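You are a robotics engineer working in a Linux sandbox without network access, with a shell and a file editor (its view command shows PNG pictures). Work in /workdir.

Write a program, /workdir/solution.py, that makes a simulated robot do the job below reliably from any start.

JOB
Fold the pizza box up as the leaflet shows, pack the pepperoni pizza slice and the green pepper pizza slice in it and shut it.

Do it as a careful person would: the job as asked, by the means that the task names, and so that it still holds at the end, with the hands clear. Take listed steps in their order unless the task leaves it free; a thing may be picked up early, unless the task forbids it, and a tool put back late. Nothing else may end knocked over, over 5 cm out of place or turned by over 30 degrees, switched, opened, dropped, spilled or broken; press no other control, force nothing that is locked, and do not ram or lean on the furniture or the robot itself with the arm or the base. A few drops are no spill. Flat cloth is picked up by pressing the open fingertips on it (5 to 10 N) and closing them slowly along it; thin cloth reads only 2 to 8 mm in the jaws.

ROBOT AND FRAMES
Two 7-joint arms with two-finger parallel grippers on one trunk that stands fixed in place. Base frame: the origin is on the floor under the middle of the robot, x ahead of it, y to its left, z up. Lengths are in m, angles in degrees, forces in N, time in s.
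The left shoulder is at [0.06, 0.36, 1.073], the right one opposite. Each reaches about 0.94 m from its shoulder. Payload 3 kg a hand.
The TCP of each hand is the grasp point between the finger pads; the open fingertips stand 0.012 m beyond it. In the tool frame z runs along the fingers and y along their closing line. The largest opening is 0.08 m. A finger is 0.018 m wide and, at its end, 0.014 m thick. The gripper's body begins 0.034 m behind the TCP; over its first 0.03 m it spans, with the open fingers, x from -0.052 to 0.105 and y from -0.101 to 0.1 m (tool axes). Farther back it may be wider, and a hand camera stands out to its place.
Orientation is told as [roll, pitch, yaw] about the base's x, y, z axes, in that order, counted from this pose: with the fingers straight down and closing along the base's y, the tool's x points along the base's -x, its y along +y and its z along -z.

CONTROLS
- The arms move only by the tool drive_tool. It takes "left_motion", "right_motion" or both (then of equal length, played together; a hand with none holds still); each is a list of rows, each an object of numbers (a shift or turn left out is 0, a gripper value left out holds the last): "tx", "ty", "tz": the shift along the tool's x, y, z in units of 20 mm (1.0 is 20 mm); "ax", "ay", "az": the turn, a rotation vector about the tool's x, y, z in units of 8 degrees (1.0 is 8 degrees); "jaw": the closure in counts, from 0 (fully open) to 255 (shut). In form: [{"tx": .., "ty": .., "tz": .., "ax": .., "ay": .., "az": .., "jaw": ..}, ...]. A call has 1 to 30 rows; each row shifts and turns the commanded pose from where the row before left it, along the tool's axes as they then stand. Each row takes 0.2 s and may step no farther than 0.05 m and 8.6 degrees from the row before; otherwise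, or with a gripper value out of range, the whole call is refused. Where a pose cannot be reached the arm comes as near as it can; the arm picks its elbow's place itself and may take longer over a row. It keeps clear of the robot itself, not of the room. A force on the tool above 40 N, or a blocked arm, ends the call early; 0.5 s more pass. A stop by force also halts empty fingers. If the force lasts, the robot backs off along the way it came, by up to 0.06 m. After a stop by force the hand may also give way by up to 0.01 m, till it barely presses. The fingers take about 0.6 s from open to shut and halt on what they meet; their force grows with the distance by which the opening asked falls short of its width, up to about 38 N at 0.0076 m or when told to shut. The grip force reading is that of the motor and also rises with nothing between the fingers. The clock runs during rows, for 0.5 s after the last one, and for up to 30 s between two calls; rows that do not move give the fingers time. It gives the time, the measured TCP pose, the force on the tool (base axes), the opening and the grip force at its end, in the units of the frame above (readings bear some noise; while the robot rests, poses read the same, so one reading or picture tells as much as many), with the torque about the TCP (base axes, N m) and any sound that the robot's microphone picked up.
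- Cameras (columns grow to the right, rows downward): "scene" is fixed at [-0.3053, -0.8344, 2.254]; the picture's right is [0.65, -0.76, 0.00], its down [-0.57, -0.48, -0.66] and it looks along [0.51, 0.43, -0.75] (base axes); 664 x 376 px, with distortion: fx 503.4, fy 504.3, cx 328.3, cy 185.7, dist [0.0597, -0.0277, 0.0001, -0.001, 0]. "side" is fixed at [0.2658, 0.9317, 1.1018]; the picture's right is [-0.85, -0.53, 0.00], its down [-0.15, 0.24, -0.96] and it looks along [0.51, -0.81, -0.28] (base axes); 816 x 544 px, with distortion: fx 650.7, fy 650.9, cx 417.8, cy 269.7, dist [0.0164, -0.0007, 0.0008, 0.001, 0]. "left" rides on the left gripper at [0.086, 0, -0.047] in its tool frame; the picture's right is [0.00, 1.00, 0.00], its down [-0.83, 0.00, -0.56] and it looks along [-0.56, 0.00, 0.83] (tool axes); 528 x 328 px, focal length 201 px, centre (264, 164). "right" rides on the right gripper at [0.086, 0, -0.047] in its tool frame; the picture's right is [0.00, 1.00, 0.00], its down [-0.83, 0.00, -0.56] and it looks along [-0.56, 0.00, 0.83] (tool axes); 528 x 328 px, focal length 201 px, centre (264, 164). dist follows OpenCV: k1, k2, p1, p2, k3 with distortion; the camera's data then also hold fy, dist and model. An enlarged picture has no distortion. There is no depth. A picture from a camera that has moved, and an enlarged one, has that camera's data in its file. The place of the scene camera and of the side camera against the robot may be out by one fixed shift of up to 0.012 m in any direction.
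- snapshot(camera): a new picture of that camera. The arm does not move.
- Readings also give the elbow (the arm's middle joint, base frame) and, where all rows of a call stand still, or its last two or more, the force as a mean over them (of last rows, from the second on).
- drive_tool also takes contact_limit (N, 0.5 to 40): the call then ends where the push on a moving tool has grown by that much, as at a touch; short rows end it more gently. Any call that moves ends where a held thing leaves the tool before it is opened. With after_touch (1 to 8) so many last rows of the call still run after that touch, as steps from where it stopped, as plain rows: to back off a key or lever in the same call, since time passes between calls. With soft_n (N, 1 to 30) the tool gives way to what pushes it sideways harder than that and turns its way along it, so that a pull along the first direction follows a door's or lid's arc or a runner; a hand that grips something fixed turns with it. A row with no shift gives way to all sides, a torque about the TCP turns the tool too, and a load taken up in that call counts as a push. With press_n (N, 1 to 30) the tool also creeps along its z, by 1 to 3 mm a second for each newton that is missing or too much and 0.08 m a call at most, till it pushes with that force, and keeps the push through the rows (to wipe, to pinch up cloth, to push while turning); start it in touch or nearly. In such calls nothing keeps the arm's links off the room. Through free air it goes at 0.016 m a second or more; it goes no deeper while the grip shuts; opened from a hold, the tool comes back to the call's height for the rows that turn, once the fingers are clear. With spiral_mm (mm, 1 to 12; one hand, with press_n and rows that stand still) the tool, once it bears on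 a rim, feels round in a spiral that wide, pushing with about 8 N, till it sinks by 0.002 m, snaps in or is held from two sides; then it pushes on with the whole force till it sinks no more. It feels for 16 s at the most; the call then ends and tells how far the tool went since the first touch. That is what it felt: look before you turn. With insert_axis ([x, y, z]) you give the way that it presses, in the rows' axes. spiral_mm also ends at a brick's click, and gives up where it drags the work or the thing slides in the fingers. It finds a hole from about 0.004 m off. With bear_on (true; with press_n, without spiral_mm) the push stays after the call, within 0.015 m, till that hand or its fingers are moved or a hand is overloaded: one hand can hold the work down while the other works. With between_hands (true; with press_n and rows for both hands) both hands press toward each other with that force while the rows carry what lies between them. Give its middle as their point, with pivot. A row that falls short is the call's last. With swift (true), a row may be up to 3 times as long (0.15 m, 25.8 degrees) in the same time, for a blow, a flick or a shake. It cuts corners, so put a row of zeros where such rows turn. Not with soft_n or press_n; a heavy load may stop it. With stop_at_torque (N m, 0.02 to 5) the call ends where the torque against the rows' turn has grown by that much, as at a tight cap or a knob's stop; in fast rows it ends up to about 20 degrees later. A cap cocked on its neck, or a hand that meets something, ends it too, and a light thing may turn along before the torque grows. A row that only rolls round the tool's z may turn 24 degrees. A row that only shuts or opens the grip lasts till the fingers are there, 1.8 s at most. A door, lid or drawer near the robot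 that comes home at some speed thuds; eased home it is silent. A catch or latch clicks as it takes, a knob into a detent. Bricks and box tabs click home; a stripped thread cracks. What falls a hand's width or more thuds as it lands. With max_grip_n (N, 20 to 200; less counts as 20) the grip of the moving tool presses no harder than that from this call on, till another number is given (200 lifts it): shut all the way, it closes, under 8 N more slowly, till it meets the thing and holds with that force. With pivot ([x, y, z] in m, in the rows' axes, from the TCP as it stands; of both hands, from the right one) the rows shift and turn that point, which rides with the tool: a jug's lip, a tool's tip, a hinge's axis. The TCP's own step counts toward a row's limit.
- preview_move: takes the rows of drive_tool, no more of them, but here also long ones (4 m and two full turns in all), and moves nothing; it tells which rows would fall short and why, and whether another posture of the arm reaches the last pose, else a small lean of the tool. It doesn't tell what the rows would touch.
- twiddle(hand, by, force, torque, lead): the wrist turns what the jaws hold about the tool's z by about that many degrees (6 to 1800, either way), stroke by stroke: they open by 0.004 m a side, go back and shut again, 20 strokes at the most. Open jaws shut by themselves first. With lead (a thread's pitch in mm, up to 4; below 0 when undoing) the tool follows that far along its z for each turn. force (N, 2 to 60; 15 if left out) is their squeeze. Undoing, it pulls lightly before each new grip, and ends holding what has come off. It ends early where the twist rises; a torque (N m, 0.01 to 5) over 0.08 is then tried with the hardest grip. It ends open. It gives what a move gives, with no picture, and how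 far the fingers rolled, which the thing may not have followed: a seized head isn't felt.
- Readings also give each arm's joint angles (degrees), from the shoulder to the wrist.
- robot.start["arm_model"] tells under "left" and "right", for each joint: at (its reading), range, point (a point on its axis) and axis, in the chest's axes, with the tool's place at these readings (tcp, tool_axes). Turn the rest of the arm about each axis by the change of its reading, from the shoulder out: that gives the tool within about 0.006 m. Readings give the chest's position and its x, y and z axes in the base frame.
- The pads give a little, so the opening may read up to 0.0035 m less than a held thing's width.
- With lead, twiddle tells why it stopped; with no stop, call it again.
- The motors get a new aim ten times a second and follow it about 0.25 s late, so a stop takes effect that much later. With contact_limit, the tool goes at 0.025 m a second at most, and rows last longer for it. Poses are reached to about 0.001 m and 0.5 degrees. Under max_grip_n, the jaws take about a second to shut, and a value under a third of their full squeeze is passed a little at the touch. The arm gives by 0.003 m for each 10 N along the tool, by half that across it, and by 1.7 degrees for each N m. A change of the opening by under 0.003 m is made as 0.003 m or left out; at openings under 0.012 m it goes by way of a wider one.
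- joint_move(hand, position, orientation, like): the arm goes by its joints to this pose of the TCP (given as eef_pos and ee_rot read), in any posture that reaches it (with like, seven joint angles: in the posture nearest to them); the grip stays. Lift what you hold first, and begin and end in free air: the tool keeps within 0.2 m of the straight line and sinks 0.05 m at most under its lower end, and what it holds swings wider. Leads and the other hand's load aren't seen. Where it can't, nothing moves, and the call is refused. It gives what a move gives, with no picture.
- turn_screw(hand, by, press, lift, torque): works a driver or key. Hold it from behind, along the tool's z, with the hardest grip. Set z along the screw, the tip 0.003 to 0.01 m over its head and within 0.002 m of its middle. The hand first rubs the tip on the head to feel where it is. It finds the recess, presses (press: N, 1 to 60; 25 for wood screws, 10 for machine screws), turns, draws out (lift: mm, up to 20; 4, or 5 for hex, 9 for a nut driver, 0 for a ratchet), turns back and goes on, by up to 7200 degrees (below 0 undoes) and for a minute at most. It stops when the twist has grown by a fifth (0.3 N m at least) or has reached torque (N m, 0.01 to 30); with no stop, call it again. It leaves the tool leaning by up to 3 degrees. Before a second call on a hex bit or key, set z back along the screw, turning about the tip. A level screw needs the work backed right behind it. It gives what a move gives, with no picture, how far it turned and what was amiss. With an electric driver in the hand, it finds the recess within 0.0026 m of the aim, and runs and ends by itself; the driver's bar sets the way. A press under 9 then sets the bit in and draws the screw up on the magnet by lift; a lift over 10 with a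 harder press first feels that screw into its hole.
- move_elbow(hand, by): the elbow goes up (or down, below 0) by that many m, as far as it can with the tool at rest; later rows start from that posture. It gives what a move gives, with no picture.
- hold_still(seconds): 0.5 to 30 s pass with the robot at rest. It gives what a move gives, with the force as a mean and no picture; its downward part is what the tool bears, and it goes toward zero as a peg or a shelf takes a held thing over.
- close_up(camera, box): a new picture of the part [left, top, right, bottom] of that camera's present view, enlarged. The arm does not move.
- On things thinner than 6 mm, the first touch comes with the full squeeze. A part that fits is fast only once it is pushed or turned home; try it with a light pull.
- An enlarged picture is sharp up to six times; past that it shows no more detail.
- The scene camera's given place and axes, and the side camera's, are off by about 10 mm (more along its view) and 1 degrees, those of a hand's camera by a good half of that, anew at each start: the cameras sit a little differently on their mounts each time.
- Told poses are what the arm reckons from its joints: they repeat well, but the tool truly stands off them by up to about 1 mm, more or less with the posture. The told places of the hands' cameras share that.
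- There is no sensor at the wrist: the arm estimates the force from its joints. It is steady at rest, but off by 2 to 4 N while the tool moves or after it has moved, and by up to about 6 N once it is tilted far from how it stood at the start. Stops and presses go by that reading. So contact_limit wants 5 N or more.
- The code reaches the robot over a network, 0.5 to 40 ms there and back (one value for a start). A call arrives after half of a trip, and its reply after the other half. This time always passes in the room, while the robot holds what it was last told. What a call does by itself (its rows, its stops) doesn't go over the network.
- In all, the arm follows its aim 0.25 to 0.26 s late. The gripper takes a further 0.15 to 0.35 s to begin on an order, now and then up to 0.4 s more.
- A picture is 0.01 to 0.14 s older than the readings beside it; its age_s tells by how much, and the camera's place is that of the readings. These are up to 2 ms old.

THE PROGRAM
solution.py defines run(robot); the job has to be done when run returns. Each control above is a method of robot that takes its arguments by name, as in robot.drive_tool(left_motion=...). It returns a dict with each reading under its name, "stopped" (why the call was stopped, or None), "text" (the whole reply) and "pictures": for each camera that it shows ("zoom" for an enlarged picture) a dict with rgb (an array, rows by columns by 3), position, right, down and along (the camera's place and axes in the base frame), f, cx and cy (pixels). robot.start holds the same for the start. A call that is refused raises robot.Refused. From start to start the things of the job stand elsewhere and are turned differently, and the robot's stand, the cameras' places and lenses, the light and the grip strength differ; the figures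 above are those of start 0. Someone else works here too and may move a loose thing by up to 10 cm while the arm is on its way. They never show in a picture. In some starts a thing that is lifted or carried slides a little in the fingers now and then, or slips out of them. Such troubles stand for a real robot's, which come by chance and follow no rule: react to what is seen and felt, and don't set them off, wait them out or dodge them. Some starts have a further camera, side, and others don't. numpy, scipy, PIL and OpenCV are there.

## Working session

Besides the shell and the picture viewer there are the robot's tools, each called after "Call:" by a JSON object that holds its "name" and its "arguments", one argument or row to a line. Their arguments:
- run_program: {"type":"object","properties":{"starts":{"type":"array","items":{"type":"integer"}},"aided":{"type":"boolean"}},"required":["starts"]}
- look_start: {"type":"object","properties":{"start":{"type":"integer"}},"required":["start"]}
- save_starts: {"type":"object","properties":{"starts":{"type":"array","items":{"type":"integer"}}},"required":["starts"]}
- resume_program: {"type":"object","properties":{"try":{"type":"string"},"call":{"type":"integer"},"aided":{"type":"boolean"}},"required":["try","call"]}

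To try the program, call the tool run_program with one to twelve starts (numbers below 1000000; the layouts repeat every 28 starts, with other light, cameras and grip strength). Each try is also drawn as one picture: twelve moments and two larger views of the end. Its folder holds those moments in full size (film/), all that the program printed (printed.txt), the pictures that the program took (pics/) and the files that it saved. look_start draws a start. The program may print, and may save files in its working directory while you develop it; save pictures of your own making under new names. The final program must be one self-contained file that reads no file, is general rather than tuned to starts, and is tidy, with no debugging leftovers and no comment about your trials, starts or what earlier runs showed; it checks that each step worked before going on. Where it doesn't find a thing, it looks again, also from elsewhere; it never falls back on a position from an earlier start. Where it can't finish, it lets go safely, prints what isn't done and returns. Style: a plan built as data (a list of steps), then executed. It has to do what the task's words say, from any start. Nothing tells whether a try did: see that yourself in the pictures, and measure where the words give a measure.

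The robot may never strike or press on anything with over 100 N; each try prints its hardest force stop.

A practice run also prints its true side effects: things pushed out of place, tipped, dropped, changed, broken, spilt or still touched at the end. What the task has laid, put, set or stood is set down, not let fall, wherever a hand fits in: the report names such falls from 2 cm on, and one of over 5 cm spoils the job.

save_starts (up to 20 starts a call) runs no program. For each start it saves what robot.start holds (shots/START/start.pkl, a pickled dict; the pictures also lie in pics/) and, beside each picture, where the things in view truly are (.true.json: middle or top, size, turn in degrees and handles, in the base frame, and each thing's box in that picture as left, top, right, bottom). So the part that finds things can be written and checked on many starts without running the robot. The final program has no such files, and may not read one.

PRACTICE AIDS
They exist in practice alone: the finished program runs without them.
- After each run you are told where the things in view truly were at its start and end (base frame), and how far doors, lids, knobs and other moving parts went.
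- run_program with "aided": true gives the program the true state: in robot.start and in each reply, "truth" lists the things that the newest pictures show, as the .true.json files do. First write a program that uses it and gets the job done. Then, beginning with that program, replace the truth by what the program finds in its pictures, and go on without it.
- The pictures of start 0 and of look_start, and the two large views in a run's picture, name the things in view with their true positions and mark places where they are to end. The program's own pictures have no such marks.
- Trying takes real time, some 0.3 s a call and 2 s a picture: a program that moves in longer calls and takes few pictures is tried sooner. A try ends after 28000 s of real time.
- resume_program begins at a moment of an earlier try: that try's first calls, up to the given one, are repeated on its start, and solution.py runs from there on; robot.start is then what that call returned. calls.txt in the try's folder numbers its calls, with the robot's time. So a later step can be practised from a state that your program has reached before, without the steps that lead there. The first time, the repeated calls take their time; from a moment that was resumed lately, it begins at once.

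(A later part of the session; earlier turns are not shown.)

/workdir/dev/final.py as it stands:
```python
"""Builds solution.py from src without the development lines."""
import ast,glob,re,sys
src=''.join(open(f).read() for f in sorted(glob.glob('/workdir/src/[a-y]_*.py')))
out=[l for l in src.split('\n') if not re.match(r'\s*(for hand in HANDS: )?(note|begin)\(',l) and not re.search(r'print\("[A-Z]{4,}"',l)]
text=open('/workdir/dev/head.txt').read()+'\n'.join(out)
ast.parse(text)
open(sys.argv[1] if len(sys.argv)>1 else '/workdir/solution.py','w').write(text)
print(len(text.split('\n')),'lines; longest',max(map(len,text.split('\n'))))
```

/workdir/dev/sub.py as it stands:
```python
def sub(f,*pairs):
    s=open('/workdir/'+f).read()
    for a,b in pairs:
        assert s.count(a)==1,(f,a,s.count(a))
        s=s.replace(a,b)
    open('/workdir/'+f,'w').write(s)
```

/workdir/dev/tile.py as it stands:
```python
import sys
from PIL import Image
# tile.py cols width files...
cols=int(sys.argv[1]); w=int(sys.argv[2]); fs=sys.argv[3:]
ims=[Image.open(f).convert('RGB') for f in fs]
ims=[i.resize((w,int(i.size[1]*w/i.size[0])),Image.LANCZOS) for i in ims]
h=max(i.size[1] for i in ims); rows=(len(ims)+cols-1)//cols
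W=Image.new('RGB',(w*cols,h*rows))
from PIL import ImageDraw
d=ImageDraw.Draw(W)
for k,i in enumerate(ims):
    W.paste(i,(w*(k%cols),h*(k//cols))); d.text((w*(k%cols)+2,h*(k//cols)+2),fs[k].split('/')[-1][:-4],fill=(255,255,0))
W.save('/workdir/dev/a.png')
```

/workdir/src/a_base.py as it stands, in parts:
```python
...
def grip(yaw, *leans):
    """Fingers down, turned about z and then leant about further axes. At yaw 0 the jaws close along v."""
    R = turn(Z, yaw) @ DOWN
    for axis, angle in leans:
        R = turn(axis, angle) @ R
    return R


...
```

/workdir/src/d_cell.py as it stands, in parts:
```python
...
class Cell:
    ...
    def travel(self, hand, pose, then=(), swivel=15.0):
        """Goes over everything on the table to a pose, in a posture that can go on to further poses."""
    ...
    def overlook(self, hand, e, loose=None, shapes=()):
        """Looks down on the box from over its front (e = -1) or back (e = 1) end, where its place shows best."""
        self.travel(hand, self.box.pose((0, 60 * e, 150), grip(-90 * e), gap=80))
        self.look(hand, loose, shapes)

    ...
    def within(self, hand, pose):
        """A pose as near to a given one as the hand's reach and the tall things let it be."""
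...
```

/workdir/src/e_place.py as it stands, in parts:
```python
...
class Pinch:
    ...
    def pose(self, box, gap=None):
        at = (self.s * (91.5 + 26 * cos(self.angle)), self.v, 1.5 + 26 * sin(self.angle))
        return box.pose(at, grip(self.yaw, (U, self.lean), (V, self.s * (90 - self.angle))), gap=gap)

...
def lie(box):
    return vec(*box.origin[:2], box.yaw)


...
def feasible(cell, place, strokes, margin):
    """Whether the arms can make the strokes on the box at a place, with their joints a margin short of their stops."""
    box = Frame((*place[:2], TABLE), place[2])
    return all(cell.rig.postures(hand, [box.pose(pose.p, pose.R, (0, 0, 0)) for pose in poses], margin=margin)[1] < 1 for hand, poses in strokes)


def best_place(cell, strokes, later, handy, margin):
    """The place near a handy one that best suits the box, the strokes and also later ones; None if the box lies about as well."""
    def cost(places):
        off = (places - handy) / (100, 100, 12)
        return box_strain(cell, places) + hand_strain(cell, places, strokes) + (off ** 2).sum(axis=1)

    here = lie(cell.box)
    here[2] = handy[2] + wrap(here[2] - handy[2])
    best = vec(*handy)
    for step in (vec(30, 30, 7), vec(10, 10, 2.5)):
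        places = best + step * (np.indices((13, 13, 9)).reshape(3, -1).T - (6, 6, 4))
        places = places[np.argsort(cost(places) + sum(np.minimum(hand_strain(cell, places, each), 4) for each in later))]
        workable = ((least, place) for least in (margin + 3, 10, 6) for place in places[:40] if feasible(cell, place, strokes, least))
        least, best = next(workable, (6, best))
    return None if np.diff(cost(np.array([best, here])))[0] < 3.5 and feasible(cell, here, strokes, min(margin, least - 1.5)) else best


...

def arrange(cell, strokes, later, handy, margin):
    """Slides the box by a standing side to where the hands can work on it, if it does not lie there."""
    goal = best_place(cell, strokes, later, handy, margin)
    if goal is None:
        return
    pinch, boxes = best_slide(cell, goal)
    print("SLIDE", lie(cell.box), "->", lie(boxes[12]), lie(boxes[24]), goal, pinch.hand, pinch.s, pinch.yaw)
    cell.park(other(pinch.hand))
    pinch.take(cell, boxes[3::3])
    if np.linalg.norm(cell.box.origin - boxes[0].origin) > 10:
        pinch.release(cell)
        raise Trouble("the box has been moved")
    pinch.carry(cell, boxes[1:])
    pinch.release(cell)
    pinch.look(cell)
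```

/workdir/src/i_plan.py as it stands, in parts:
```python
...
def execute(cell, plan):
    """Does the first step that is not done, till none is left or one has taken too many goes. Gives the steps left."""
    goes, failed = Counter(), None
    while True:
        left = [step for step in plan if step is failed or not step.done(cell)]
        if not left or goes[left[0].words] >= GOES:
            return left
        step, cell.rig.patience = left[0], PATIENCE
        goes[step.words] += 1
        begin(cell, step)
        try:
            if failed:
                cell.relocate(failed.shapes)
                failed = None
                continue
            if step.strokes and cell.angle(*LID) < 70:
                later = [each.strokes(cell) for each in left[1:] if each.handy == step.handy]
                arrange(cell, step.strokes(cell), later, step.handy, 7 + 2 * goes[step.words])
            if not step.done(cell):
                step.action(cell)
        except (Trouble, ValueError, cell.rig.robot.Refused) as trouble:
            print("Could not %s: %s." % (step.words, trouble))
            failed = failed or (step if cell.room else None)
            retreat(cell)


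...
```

```bash
cd /workdir; tail -50 runs/121_start1028/calls.txt | tr '\n' ';'; echo; ls runs/121_start1028 runs/121_start1028/pics | head -60; cat dev/hooks.py dev/full.py dev/full2.py
```

```text
149 287.1 s drive_tool;150 288.9 s drive_tool;151 290.6 s drive_tool;152 292.3 s drive_tool;153 293.5 s drive_tool;154 294.6 s drive_tool;155 303.1 s hold_still;156 308.7 s drive_tool;157 310.8 s drive_tool;158 310.9 s snapshot;159 313.3 s joint_move;160 313.3 s snapshot;161 316.1 s joint_move;162 319.6 s joint_move;163 319.6 s snapshot;164 321.4 s drive_tool;165 321.4 s snapshot;166 323.2 s drive_tool;167 323.2 s snapshot;168 326.0 s drive_tool;169 326.0 s snapshot;170 328.9 s drive_tool;171 330.4 s drive_tool;172 332.0 s drive_tool;173 333.5 s drive_tool;174 334.2 s drive_tool;175 336.7 s joint_move;176 340.9 s joint_move;177 341.0 s snapshot;178 347.2 s joint_move;179 348.2 s drive_tool;180 349.0 s drive_tool;181 353.2 s joint_move;182 353.3 s snapshot;183 359.8 s joint_move;184 360.8 s drive_tool;185 361.5 s drive_tool;186 365.7 s joint_move;187 365.8 s snapshot;188 372.6 s joint_move;189 373.6 s drive_tool;190 374.3 s drive_tool;191 378.6 s joint_move;192 378.6 s snapshot;193 380.4 s drive_tool;194 381.9 s drive_tool;195 383.5 s drive_tool;196 384.2 s drive_tool;197 388.5 s joint_move;198 389.2 s drive_tool;
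runs/121_start1028:
calls.txt
film
film.png
pics
printed.txt
solution.py

runs/121_start1028/pics:
000_left.json
000_left.png
000_right.json
000_right.png
000_scene.json
000_scene.png
000_side.json
000_side.png
004_left.json
004_left.png
005_right.json
005_right.png
009_left.json
009_left.png
010_right.json
010_right.png
016_left.json
016_left.png
018_left.json
018_left.png
020_left.json
020_left.png
023_left.json
023_left.png
025_left.json
025_left.png
028_left.json
028_left.png
054_left.json
054_left.png
083_left.json
083_left.png
110_left.json
110_left.png
112_left.json
112_left.png
136_left.json
136_left.png
163_left.json
163_left.png
188_left.json
188_left.png
190_left.json
190_left.png
193_right.json
193_right.png
195_right.json
195_right.png
197_right.json
197_right.png
200_right.json

# ---------------- dev only ----------------
import pickle, sys, time
from PIL import Image
_log=open('log.txt','w'); _print=print
def print(*a,**k):
    _print(*a,**k,file=_log); _log.flush()
np.set_printoptions(suppress=True,linewidth=220,precision=1)
def _seg(a,b,n=8): return a+(b-a)*np.linspace(0,1,n)[:,None]
HB=[((-9,9),(-54,54),(-5,12)),((-24,24),(-101,101),(-60,-34)),((-31,31),(-103,103),(-108,-60)),((-53,-28),(-18,18),(-80,-43)),((75,108),(-17,17),(-81,-48))]
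def _boxpts(bx,d=12):
    g=[np.linspace(a,b,max(2,int((b-a)/d)+1)) for a,b in bx]
    return np.stack(np.meshgrid(*g),-1).reshape(-1,3)
HP=np.vstack([_boxpts(b) for b in HB[1:]])
def spheres(arm,q):
    P,A,p,R=arm.forward(np.array(q,float)); z=R[:,2]
    S=[np.c_[_seg(P[0],P[2]),[65]*8],np.c_[_seg(P[2],P[3],3),[68]*3],np.c_[_seg(P[3],P[4],10),[58]*10],np.c_[_seg(P[4],p-210*z,3),[55]*3],np.c_[_seg(p-250*z,p-150*z,4),[52,52,48,44]]]
    b=-arm.outward*A[5]; f=(P[3]-P[4])/np.linalg.norm(P[3]-P[4])
    S.append(np.array([[*(P[4]+75*b),55],[*(P[4]+85*b+50*f),40],[*(P[4]+80*b+100*f),35],[*(P[4]+55*b+160*f),40]]))
    return np.vstack(S),p,R
def boxdist(pts,p,R,gap):
    L=(pts-p)@R; out=[]
    for i,b in enumerate(HB):
        b=np.array(b,float)
        if i==0: b[1]=(-gap/2-24,gap/2+24); b[2]=(-34,12)
        d=np.maximum(b[:,0]-L,L-b[:,1]); out.append(np.linalg.norm(np.maximum(d,0),axis=1)+np.minimum(d.max(1),0))
    return np.min(out,0)
def clearance(rig):
    S={h:spheres(rig.arms[h],rig.read[h+'_joint angles']) for h in HANDS}
    a,b=S['left'][0],S['right'][0]
    arm=(np.linalg.norm(a[:,None,:3]-b[None,:,:3],axis=2)-a[:,3:]-b[:,3]).min()
    hand=1e9
    for h,o in(('left','right'),('right','left')):
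        s,p,R=S[h]; s2,p2,R2=S[o]
        hand=min(hand,(boxdist(s2[:,:3],p,R,rig.gap(h))-s2[:,3]).min(),boxdist(HP@R2.T+p2,p,R,rig.gap(h)).min())
    return round(arm),round(hand)
def tableclear(arm,q,edge=430):
    S=spheres(arm,q)[0]; return round(float((np.hypot(np.maximum(S[:,2]-740,0),np.maximum(edge-S[:,0],0))-S[:,3]).min()))
def handclear(P,g):
    out=1e9
    for h,o in(('left','right'),('right','left')):
        z=P[o].R[:,2]; p=P[o].p
        out=min(out,boxdist(HP@P[o].R.T+p,P[h].p,P[h].R,g[h]).min(),(boxdist(_seg(p-250*z,p-150*z,4),P[h].p,P[h].R,g[h])-[52,52,48,44]).min())
    return out
HIDE=[]; TIMES=Counter()
import base64,zlib,os
_Rig=Rig
SHORT=lambda k:k.replace('left ','L').replace('right ','R').replace('front ','f').replace('back ','b').replace('lid w','w').replace('lid f','f').replace(' ','')
class Rig(_Rig):
    def __init__(s,robot):
        s.T={}; s.near={}; s.k=0; s.cams={}; s.n=N0; s.robot=robot; s.aided='truth' in robot.start or AIDED
        st=dict(robot.start)
        s.eat(st)
        if 'left_eef_pos' not in st or 'chest position' not in st: st.update(robot.hold_still(seconds=0.5)); s.n+=1
        st.setdefault('arm_model',ARM_MODEL)
        class P: pass
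        p=P(); p.start=st
        _Rig.__init__(s,p); s.robot=robot
    def eat(s,r):
        for t in r.get('truth',[]) or []: s.T[t['name'].replace('pizza box ','')]=t; t['n']=s.n
    def call(s,name,**a):
        t=time.time()
        try: r=_Rig.call(s,name,**a); TIMES[name]+=time.time()-t; TIMES['n'+name]+=1
        except s.robot.Refused as e:
            s.n+=1; print('REFUSED',s.n,name,str(e)[:200]); raise
        s.n+=1; s.eat(r)
        if r.get('stopped'): print('STOP',s.n,name,r['stopped'][:60],[(s.force(h).round(),round(s.gap(h),1)) for h in HANDS if h+' hand' in r['stopped']])
        for l in r['text'].split('\n'):
            if 'out of reach' in l: print('SHORT',s.n,l[:160])
            if 'sound' in l or 'heard' in l: print('SOUND',s.n,l[:100])
        if name in('drive_tool','joint_move'):
            c=clearance(s)
            c=(*c,*[tableclear(s.arms[h],s.read[h+'_joint angles']) for h in HANDS])
            if min(c)<6: print('CLEAR',s.n,c)
            for h in HANDS:
                q=np.array(s.read[h+'_joint angles']); m=np.minimum(q-s.arms[h].range[:,0],s.arms[h].range[:,1]-q)
                if m.min()<5 and s.near.get((h,m.argmin()),-99)<s.n-25: s.near[h,m.argmin()]=s.n; print('JOINT',s.n,h,m.argmin()+1,q.round())
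        return r
    def play(s,paths,*o):
        n=max(map(len,paths.values())); g={h:s.gap(h) for h in HANDS}; worst=1e9
        for i in range(n):
            P={h:(paths[h][min(i,len(paths[h])-1)] if h in paths else s.aim[h]) for h in HANDS}
            for h in HANDS: g[h]=g[h] if P[h].gap is None else P[h].gap
            if np.linalg.norm(P['left'].p-P['right'].p)<330: worst=min(worst,handclear(P,g))
        if worst<6: print('HANDS near',s.n,round(worst))
        return _Rig.play(s,paths,*o)
    def zoom(s,cam,P,rad):
        if cam not in s.cams: s.cams[cam]=s.call('snapshot',camera=cam)['pictures'][cam]
        pic=s.cams[cam]
        d=P/1000-pic['position']; z=d@pic['along']
        u=pic['cx']+pic['f']*(d@pic['right'])/z; v=pic['cy']+pic['f']*(d@pic['down'])/z; r=pic['f']*rad/1000/z
        H,W=pic['rgb'].shape[:2]; ru=r*W/H
        return s.call('close_up',camera=cam,box=[int(max(0,u-ru)),int(max(0,v-r)),int(min(W,u+ru)),int(min(H,v+r))])['pictures']['zoom']
    def save(s,img,tag):
        Image.fromarray(img).save('v%03d_%s.png'%(s.n,str(tag).replace(' ','')))
    def true(s):
        M={'pizza box':(0,0),'right side':(91.5,0),'left side':(-91.5,0),'front wall':(0,-96.5),'back wall':(0,96.5)}
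        ks=[k for k in M if k in s.T and s.T[k]['n']==s.n]
        if len(ks)<2: return None
        A=np.array([M[k] for k in ks]);Q=1000*np.array([s.T[k].get('pivot',s.T[k]['centre'])[:2] for k in ks]);a=A-A.mean(0);q=Q-Q.mean(0)
        th=np.degrees(np.arctan2((a[:,0]*q[:,1]-a[:,1]*q[:,0]).sum(),(a*q).sum()))
        return Frame((*(Q.mean(0)-turn(Z,th)[:2,:2]@A.mean(0)),740),th)
    def angles(s):
        return ' '.join('%s=%d'%(SHORT(k),round(t['now'])) for k,t in sorted(s.T.items()) if "now" in t and t['n']==s.n and abs(t["now"])>1.5 and not any(x in k for x in HIDE))
def boxerr(cell):
    T=cell.rig.true()
    return '' if T is None else 'err %s'%np.r_[T.local(cell.box.origin)[:2],wrap(cell.box.yaw-T.yaw)]
def slicerr(cell,name,f):
    t=cell.rig.T.get(name+' pizza slice')
    if not t or t['n']!=cell.rig.n: return ''
    T=Frame(1000*np.array(t['centre']),t['yaw']); return 'err %s'%np.r_[T.local(f.origin),wrap(f.yaw-T.yaw)]
VERBOSE=0; PEEK=None
def note(cell,h,tag,extra=''):
    r=cell.rig; B=cell.box; p=r.pose(h); t=''
    if not VERBOSE: return
    if PEEK and r.aided:
        r.save(r.zoom(PEEK[0],B.point(*PEEK[1]),PEEK[2])['rgb'],tag); t=boxerr(cell)+' '+r.angles()
    print(' ',r.n,tag,h[0],np.ravel(extra) if len(extra) else B.local(p.p+12*p.R[:,2]),'e',(p.p-r.aim[h].p)@B.axes,'F',(r.force(h)@B.axes).round(),'w %.1f %.0f'%(r.gap(h),r.read[h+'_grip_force']),t)
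_Cell=Cell
class Cell(_Cell):
    def __init__(s,robot):
        _Cell.__init__(s,robot)
        if STATE:
            d=pickle.loads(zlib.decompress(base64.b64decode(STATE)))
            F=lambda x: Frame(*x)
            s.mounts,s.calibrated,s.folds=d['mounts'],d['calibrated'],d['folds']; s.box=F(d['box']); s.slices={k:F(v) for k,v in d['slices'].items()}
            s.room=Room.__new__(Room); s.room.edge=d['edge']; s.room.maps=[m.astype(np.float32) for m in d['maps']]
            s.rig.aim={h:Pose(*d['aim'][h]) for h in HANDS}; s.__dict__.update(d['more']); s.packed=list(d.get('packed',{})); s.vacated=next((F(v) for v in d.get('packed',{}).values()),None)
            if len(s.packed)==2: s.room.low=BOARD
    def dump(s,tag=''):
        F=lambda f:(f.origin,f.axes)
        if s.room is None: return
        d=dict(mounts=s.mounts,calibrated=s.calibrated,folds=s.folds,box=F(s.box),slices={k:F(v) for k,v in s.slices.items()},edge=s.room.edge,maps=[np.clip(m,-300,300).astype(np.int16) for m in s.room.maps],aim={h:(a.p,a.R,a.gap) for h,a in s.rig.aim.items()},more={k:v for k,v in s.__dict__.items() if k in('done',)},packed={k:F(s.vacated) for k in s.packed})
        open('state%03d.b64'%s.rig.n,'wb').write(base64.b64encode(zlib.compress(pickle.dumps(d))))
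        print('STATE',s.rig.n,tag)
    def shoot(s,hand):
        shot=_Cell.shoot(s,hand)
        if s.box is not None:
            T=s.rig.true()
            pickle.dump(dict(hand=hand,pic=dict(rgb=shot.rgb.astype(np.uint8),f=shot.f,cx=shot.centre[0]+.5,cy=shot.centre[1]+.5,position=shot.origin/1000,right=shot.axes[:,0],down=shot.axes[:,1],along=shot.axes[:,2]),tcp=shot.tcp,mount=s.mounts[hand],box=(s.box.origin,s.box.axes),folds=dict(s.folds),true=T and (T.origin,T.axes),T=dict(s.rig.T),n=s.rig.n,bare=np.packbits(shot.bare)),open('shot%03d.pkl'%s.rig.n,'wb'))
        return shot
    def calibrate(s,hand):
        _Cell.calibrate(s,hand); print('CAL',s.rig.n,hand,s.mounts[hand],boxerr(s))
    def look(s,hand,*a,**k):
        B=s.box
        try: _Cell.look(s,hand,*a,**k)
        except Trouble:
            print('LOST',s.rig.n,hand,sum(s.fits.values()),s.rig.angles()); raise
        d=np.linalg.norm(s.box.origin-B.origin)+2*abs(wrap(s.box.yaw-B.yaw))
        print('LOOK',s.rig.n,hand[0],np.r_[s.box.origin[:2],s.box.yaw].round(),'moved %.1f'%d,boxerr(s),sum(s.fits.values()),' '.join('%s=%d'%(SHORT(k),round(v)) for k,v in sorted(s.folds.items()) if abs(v)>1.5 and not any(x in k for x in HIDE)),'|',s.rig.angles())
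STOP_AT=None
class Enough(Exception): pass
def begin(cell,step):
    cell.dump(step.words)
    if STOP_AT and STOP_AT in step.words: raise Enough()
    if cell.angle('front wall')>78: HIDE[:]=['ear','front wall','inner','top','side']
_run=run
def run(robot):
    t=time.time()
    try: _run(robot); print('TIMES',round(time.time()-t),round(time.process_time()),{k:round(v) for k,v in TIMES.items()})
    except Enough: print('ENOUGH')
    except Exception:
        import traceback; print('CRASH',traceback.format_exc())

_begin=begin
def begin(cell,step):
    global VERBOSE
    VERBOSE='pack' in step.words
    _begin(cell,step)
```

View /workdir/runs/121_start1028/film.png

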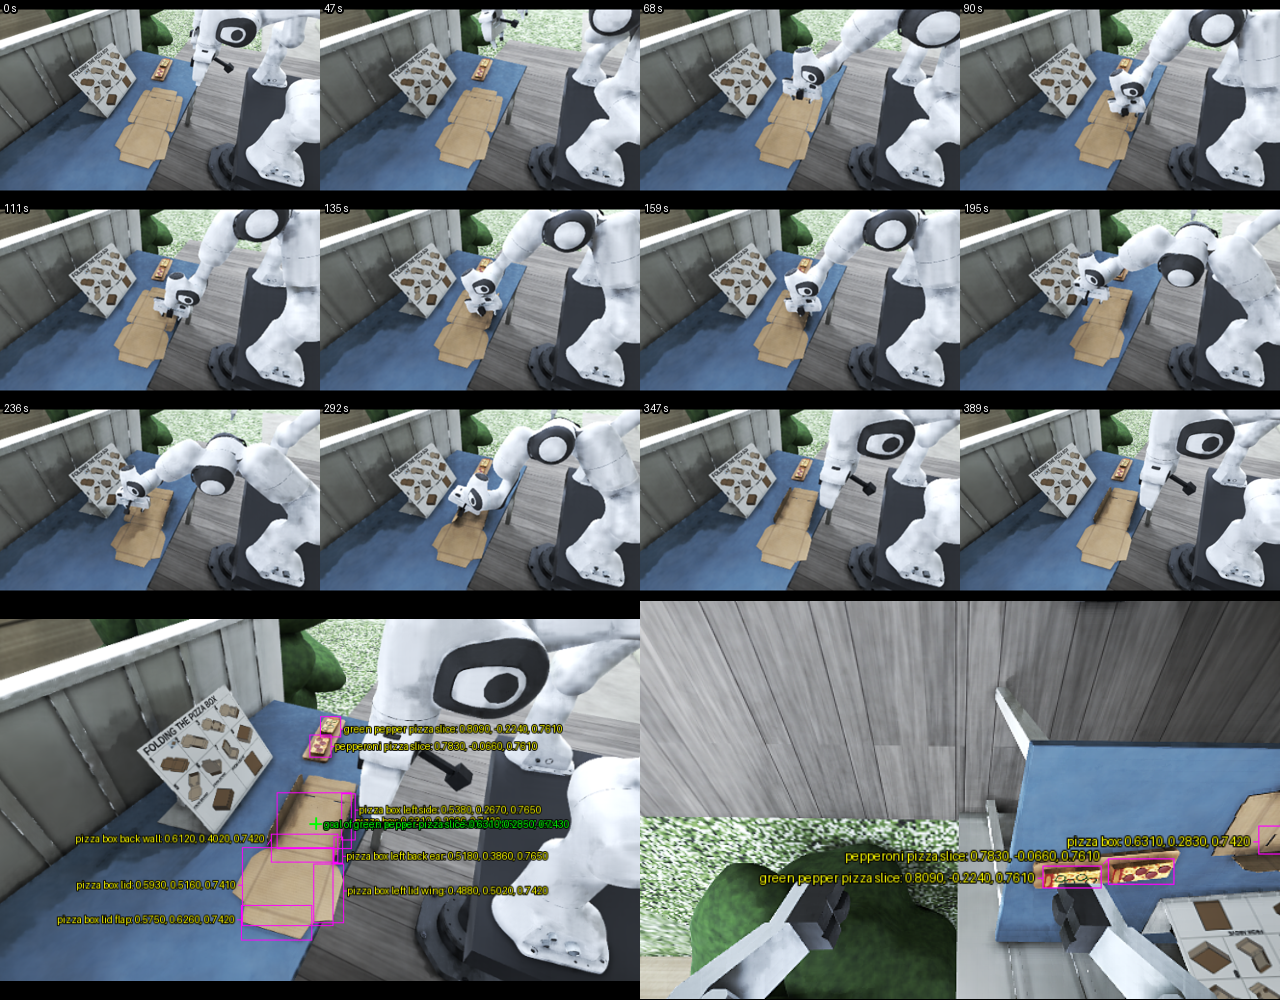

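```bash
cd /workdir && sed -n '430,640p' runs/121_start1029/calls.txt | awk '{printf "%s %s %s; ", $1,$2,substr($4,1,5)}'; echo; ls runs/121_start1029/pics/*right.png | tail -32 | xargs -n1 basename | tr '\n' ' '; python3 dev/tile.py 5 400 $(ls runs/121_start1029/pics/*right.png | tail -25)
```

```text
430 913.1 joint; 431 915.2 drive; 432 915.2 snaps; 433 918.0 drive; 434 919.3 drive; 435 920.0 drive; 436 920.9 drive; 437 922.0 drive; 438 923.8 drive; 439 925.3 hold_; 440 926.4 drive; 441 928.1 drive; 442 929.4 drive; 443 930.9 drive; 444 934.0 joint; 445 935.5 drive; 446 935.5 snaps; 447 939.0 drive; 448 941.4 joint; 449 943.5 drive; 450 943.5 snaps; 451 946.3 drive; 452 947.6 drive; 453 948.3 drive; 454 949.2 drive; 455 950.4 drive; 456 952.8 drive; 457 954.3 hold_; 458 955.3 hold_; 459 956.3 hold_; 460 957.8 drive; 461 960.1 drive; 462 961.6 hold_; 463 966.9 drive; 464 967.9 hold_; 465 968.9 hold_; 466 968.9 snaps; 467 971.9 drive; 468 973.5 joint; 469 975.0 drive; 470 975.0 snaps; 471 978.4 drive; 472 979.3 joint; 473 979.3 snaps; 474 984.9 joint; 475 986.0 drive; 476 986.0 snaps; 477 988.9 drive; 478 991.2 joint; 479 993.3 drive; 480 993.3 snaps; 481 995.9 drive; 482 997.2 drive; 483 998.3 drive; 484 999.2 drive; 485 1001.2 drive; 486 1003.3 drive; 487 1004.8 hold_; 488 1005.8 hold_; 489 1006.8 hold_; 490 1010.9 drive; 491 1011.9 hold_; 492 1013.0 hold_; 493 1013.0 snaps; 494 1015.0 drive; 495 1016.9 joint; 496 1018.4 drive; 497 1018.4 snaps; 498 1021.6 drive; 499 1023.9 joint; 500 1026.0 drive; 501 1026.0 snaps; 502 1028.5 drive; 503 1029.8 drive; 504 1031.0 drive; 505 1031.9 drive; 506 1033.0 drive; 507 1034.7 drive; 508 1036.2 hold_; 509 1037.9 drive; 510 1039.4 drive; 511 1040.9 hold_; 512 1041.9 hold_; 513 1042.9 hold_; 514 1044.2 drive; 515 1046.3 drive; 516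 1047.8 hold_; 517 1048.8 hold_; 518 1049.8 hold_; 519 1051.1 drive; 520 1053.0 drive; 521 1054.5 hold_; 522 1055.5 hold_; 523 1056.5 hold_; 524 1058.0 drive; 525 1064.2 drive; 526 1065.7 hold_; 527 1069.8 drive; 528 1070.8 hold_; 529 1071.8 hold_; 530 1071.8 snaps; 531 1074.0 drive; 532 1075.7 joint; 533 1077.2 drive; 534 1077.2 snaps; 535 1080.3 drive; 536 1082.5 joint; 537 1084.7 drive; 538 1084.7 snaps; 539 1087.3 drive; 540 1088.6 drive; 541 1089.3 drive; 542 1090.2 drive; 543 1091.3 drive; 544 1093.4 drive; 545 1094.9 hold_; 546 1095.9 hold_; 547 1096.9 hold_; 548 1098.4 drive; 549 1100.2 drive; 550 1101.7 hold_; 551 1105.4 drive; 552 1106.7 drive; 553 1108.3 drive; 554 1110.0 drive; 555 1111.3 drive; 556 1112.7 drive; 557 1112.7 snaps; 558 1113.2 snaps; 559 1116.7 drive; 560 1118.6 joint; 561 1119.9 drive; 562 1119.9 snaps; 563 1123.5 drive; 564 1126.3 joint; 565 1128.6 drive; 566 1128.6 snaps; 567 1131.2 drive; 568 1132.5 drive; 569 1133.2 drive; 570 1134.2 drive; 571 1135.3 drive; 572 1136.8 drive; 573 1138.3 hold_; 574 1139.3 hold_; 575 1140.3 hold_; 576 1141.8 drive; 577 1143.7 drive; 578 1145.2 hold_; 579 1146.2 hold_; 580 1147.3 hold_; 581 1151.0 drive; 582 1152.5 drive; 583 1153.8 drive; 584 1155.6 drive; 585 1158.1 joint; 586 1160.0 drive; 587 1160.0 snaps; 588 1163.1 drive; 589 1165.5 joint; 590 1167.4 drive; 591 1167.4 snaps; 592 1169.9 drive; 593 1171.2 drive; 594 1171.9 drive; 595 1172.8 drive; 596 1174.0 drive; 597 1175.7 drive; 598 1177.2 hold_; 599 1178.2 hold_; 600 1179.2 hold_; 601 1183.3 drive; 602 1184.6 drive; 603 1185.8 drive; 604 1187.3 drive; 605 1188.7 drive; 606 1190.2 drive; 607 1190.2 snaps; 608 1190.7 snaps; 609 1195.3 drive; 610 1198.1 joint; 611 1201.2 joint; 612 1201.3 snaps; 613 1205.3 joint; 614 1208.5 drive; 615 1212.6 joint; 616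 1215.5 drive; 617 1216.8 drive; 618 1222.0 drive; 619 1226.9 drive; 620 1228.8 drive; 621 1234.3 hold_; 622 1235.6 drive; 623 1237.5 drive; 624 1240.5 joint; 625 1242.0 drive; 626 1245.1 joint; 627 1246.6 drive; 628 1246.6 snaps; 629 1249.8 joint; 630 1249.8 snaps; 631 1253.2 joint; 632 1256.8 joint; 633 1258.1 drive; 634 1259.8 drive; 635 1260.9 drive; 636 1263.5 joint; 637 1265.6 drive; 638 1268.5 drive; 639 1270.5 drive; 640 1272.2 drive; 
257_right.png 296_right.png 304_right.png 316_right.png 353_right.png 377_right.png 397_right.png 422_right.png 443_right.png 477_right.png 481_right.png 495_right.png 500_right.png 516_right.png 520_right.png 523_right.png 526_right.png 531_right.png 544_right.png 548_right.png 552_right.png 582_right.png 586_right.png 590_right.png 610_right.png 611_right.png 615_right.png 619_right.png 641_right.png 645_right.png 661_right.png 662_right.png 
```

View /workdir/dev/a.png

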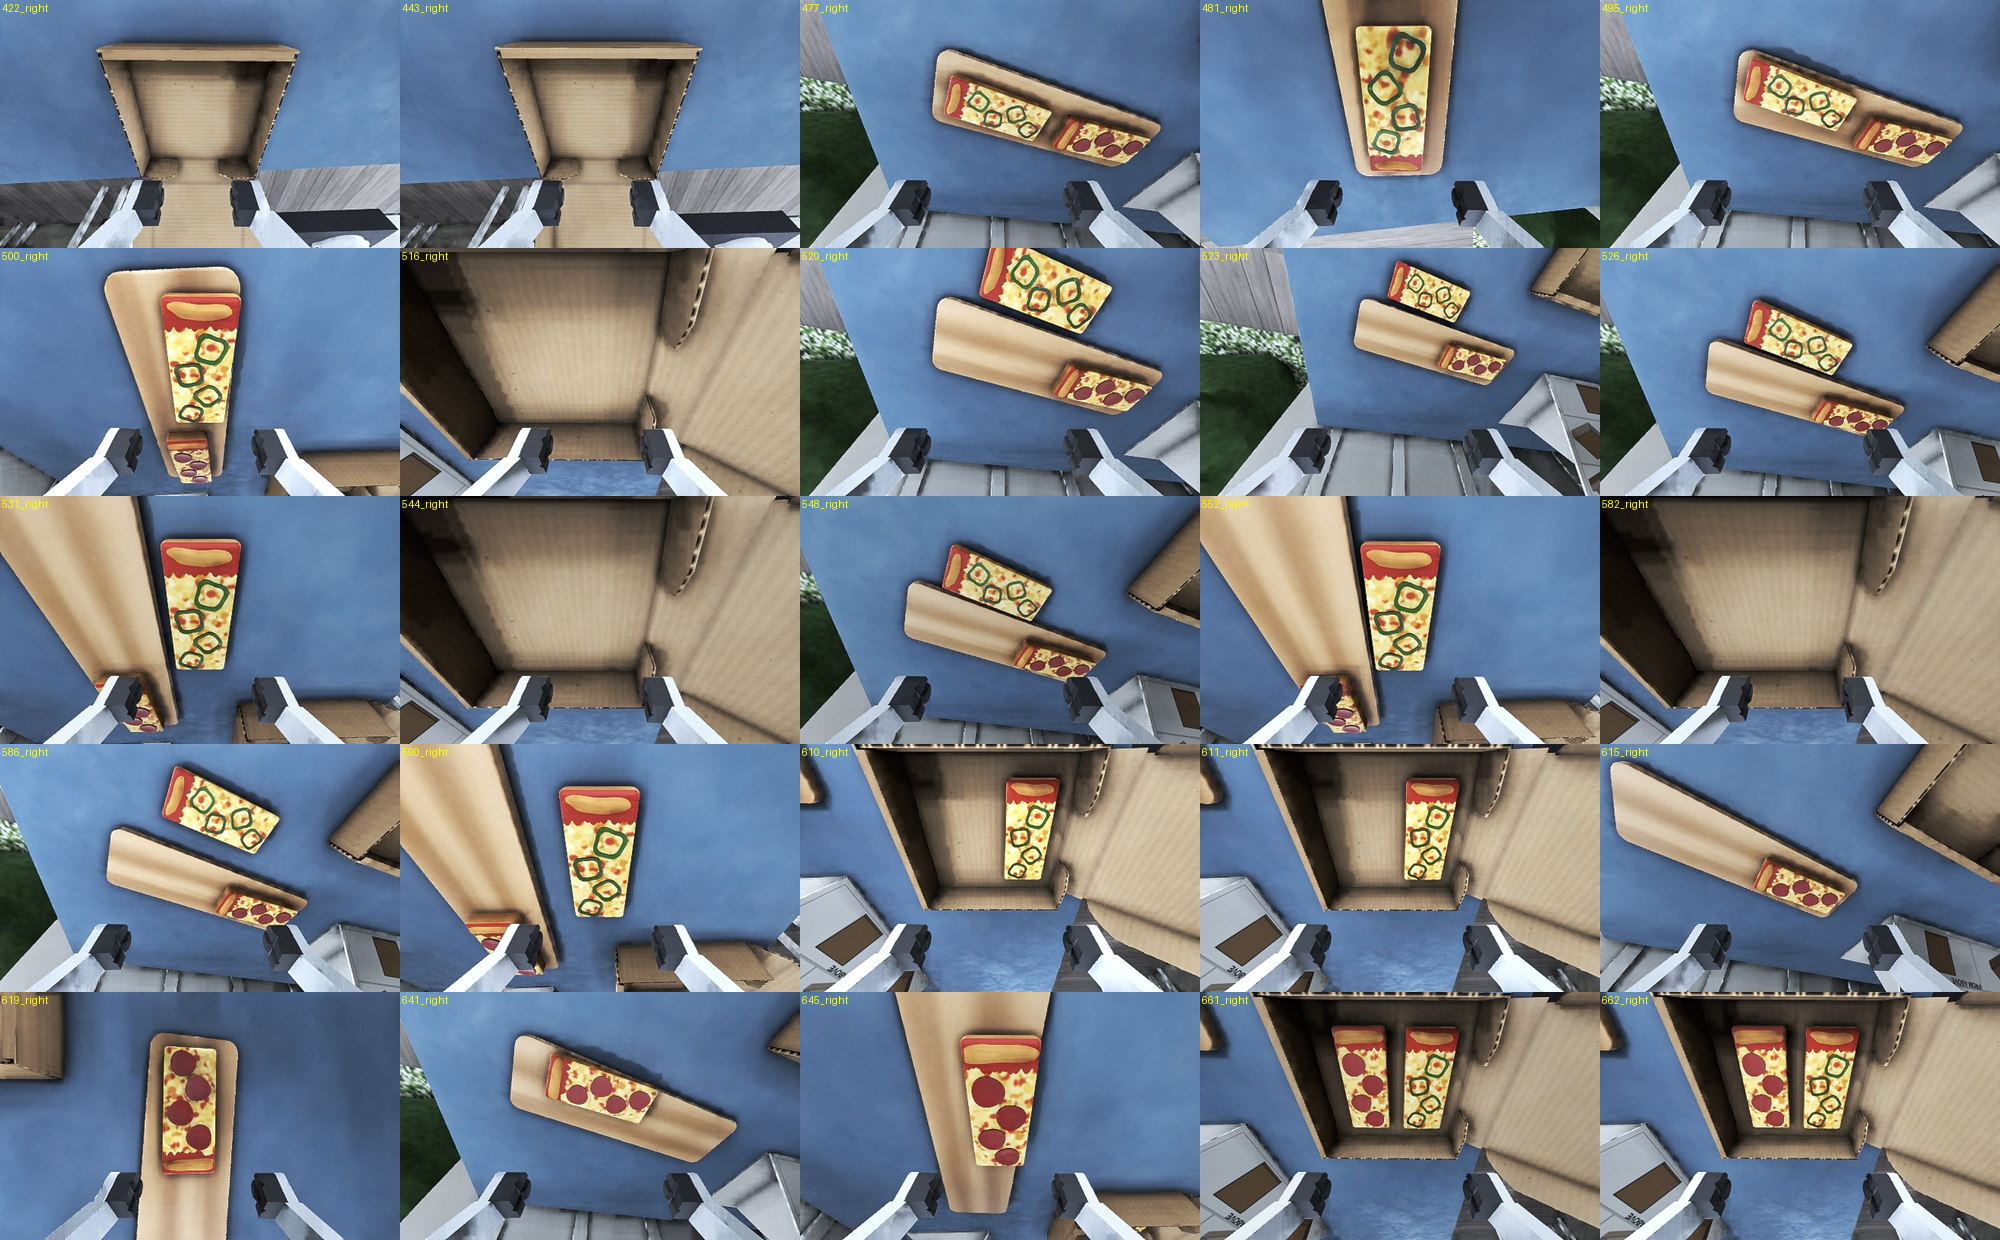

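```bash
cd /workdir && python3 - <<'E'
exec(open('/workdir/dev/sub.py').read())
sub('src/d_cell.py',
('''        self.travel(hand, self.box.pose((0, 60 * e, 150), grip(-90 * e), gap=80))
''','''        self.travel(hand, self.within(hand, self.box.pose((0, 60 * e, 150), grip(-90 * e), gap=80)))
'''))
sub('src/e_place.py',
('''def best_place(cell, strokes, later, handy, margin):
    """The place near a handy one that best suits the box, the strokes and also later ones; None if the box lies about as well."""
    def cost''','''def best_place(cell, strokes, later, handy, goes):
    """The place near a handy one that best suits the box, the strokes and also later ones; None if the box lies about as well.

    The more goes a step has taken, the more room the joints get and the better the box has to lie.
    """
    def cost'''),
('''    here = lie(cell.box)
    here[2] = handy[2]''','''    here, margin = lie(cell.box), 7 + 2 * goes
    here[2] = handy[2]'''),
('''    return None if np.diff(cost(np.array([best, here])))[0] < 3.5 and feasible(cell, here, strokes, min(margin, least - 1.5)) else best
''','''    gain = np.diff(cost(np.array([best, here])))[0]
    return None if gain < 3.5 / max(1, goes - 2) and feasible(cell, here, strokes, min(margin, least - 1.5)) else best
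'''),
('''def arrange(cell, strokes, later, handy, margin):''','''def arrange(cell, strokes, later, handy, goes):'''),
('''best_place(cell, strokes, later, handy, margin)
    if goal''','''best_place(cell, strokes, later, handy, goes)
    if goal'''))
sub('src/i_plan.py',('step.handy, 7 + 2 * goes[step.words])','step.handy, goes[step.words])'))
E
grep -n "arrange\|best_place" src/*.py dev/hooks.py; ls dev/q*.py dev/offl.py; head -40 dev/offl.py; cat dev/layouts.py | head -40
```

```text
src/e_place.py:108:def best_place(cell, strokes, later, handy, goes):
src/e_place.py:155:def arrange(cell, strokes, later, handy, goes):
src/e_place.py:157:    goal = best_place(cell, strokes, later, handy, goes)
src/i_plan.py:100:                arrange(cell, step.strokes(cell), later, step.handy, goes[step.words])
dev/offl.py
dev/q1.py
dev/q10.py
dev/q2.py
dev/q20.py
dev/q3.py
dev/q4.py
dev/q5.py
dev/q6.py
dev/q7.py
dev/q8.py
import os; os.makedirs('/tmp/o',exist_ok=True); os.chdir('/tmp/o')
exec(open('/workdir/src/a_base.py').read()+open('/workdir/src/b_box.py').read()+open('/workdir/dev/armmodel.txt').read()+open('/workdir/dev/hooks.py').read())
print=_print
d=pickle.load(open('/workdir/shots/1/start.pkl','rb'))
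class _R: start=d
rig=Rig(_R)
def clear2(pl,pr,ql=None,qr=None,sw=15):
    rig.read=dict(d); m=[]
    for h,p,q in(('left',pl,ql),('right',pr,qr)):
        if q is None: q,e=rig.arms[h].posture(p,sw); m.append(round(e,1))
        rig.read[h+'_joint angles']=q; rig.read[h+'_grip_width']=(p.gap or 20)/1000
    return clearance(rig),m
def panelpts(B,folds,names=None,d=6):
    out=[]
    for n,(par,c,w,o) in PANELS.items():
        if names and n not in names: continue
        o=np.array(o,float); P=panel(B,n,folds)
        pts=np.vstack([_seg(a,b,int(np.linalg.norm(a-b)/d)+2) for a,b in zip(o,np.roll(o,-1,0))])
        g=np.stack(np.meshgrid(np.arange(o[:,0].min(),o[:,0].max(),12),np.arange(o[:,1].min(),o[:,1].max(),12)),-1).reshape(-1,2)
        g=g[[cv2.pointPolygonTest(o.astype(np.float32),tuple(map(float,p)),False)>0 for p in g]].reshape(-1,2)
        pts=np.vstack([pts,g]); out.append(P.origin+np.c_[pts,np.full(len(pts),1.5)]@P.axes.T)
    return np.vstack(out)
def bodydist(pts,pose):
    L=(pts-pose.p)@pose.R; out=[]
    for b in HB[1:]+[((24,80),(-8,8),(-78,-62))]:
        b=np.array(b,float); d=np.maximum(b[:,0]-L,L-b[:,1]); out.append((np.linalg.norm(np.maximum(d,0),axis=1)+np.minimum(d.max(1),0)).min())
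    return round(min(out)-1.5)
TRAY={'left side':90,'right side':90,'left front ear':90,'right front ear':90,'left back ear':86,'right back ear':86,'front wall':90,'wall top':85,'inner wall':95}
def trace(h,poses,sw=15):
    q=None; Q=[]; M=[]
    for p in reversed(poses):
        q,m=rig.arms[h].posture(p,sw,q); Q.append(q); M.append(m)
    Q=np.array(Q[::-1]); rg=rig.arms[h].range
    return Q,round(max(M),1),round(float(np.minimum(Q-rg[:,0],rg[:,1]-Q).min())),round(float(Q[:,5].min()))
import json,glob
LAY={}
for n in range(28):
    T={}
    for f in glob.glob(f'/workdir/shots/{n}/pics/*.true.json'):
        d_=json.load(open(f))
        for t in (d_ if isinstance(d_,list) else d_.get('things',d_)): T[t['name']]=t
    LAY[n]=T
```

```bash
cd /workdir && python3 dev/final.py && python3 dev/lint.py | tail -1; cp solution.py dev/final_v3.txt; md5sum solution.py
```

```text
1888 lines; longest 150
long []
358b5e879defad3fbc0a32956bbe17c9  solution.py
```

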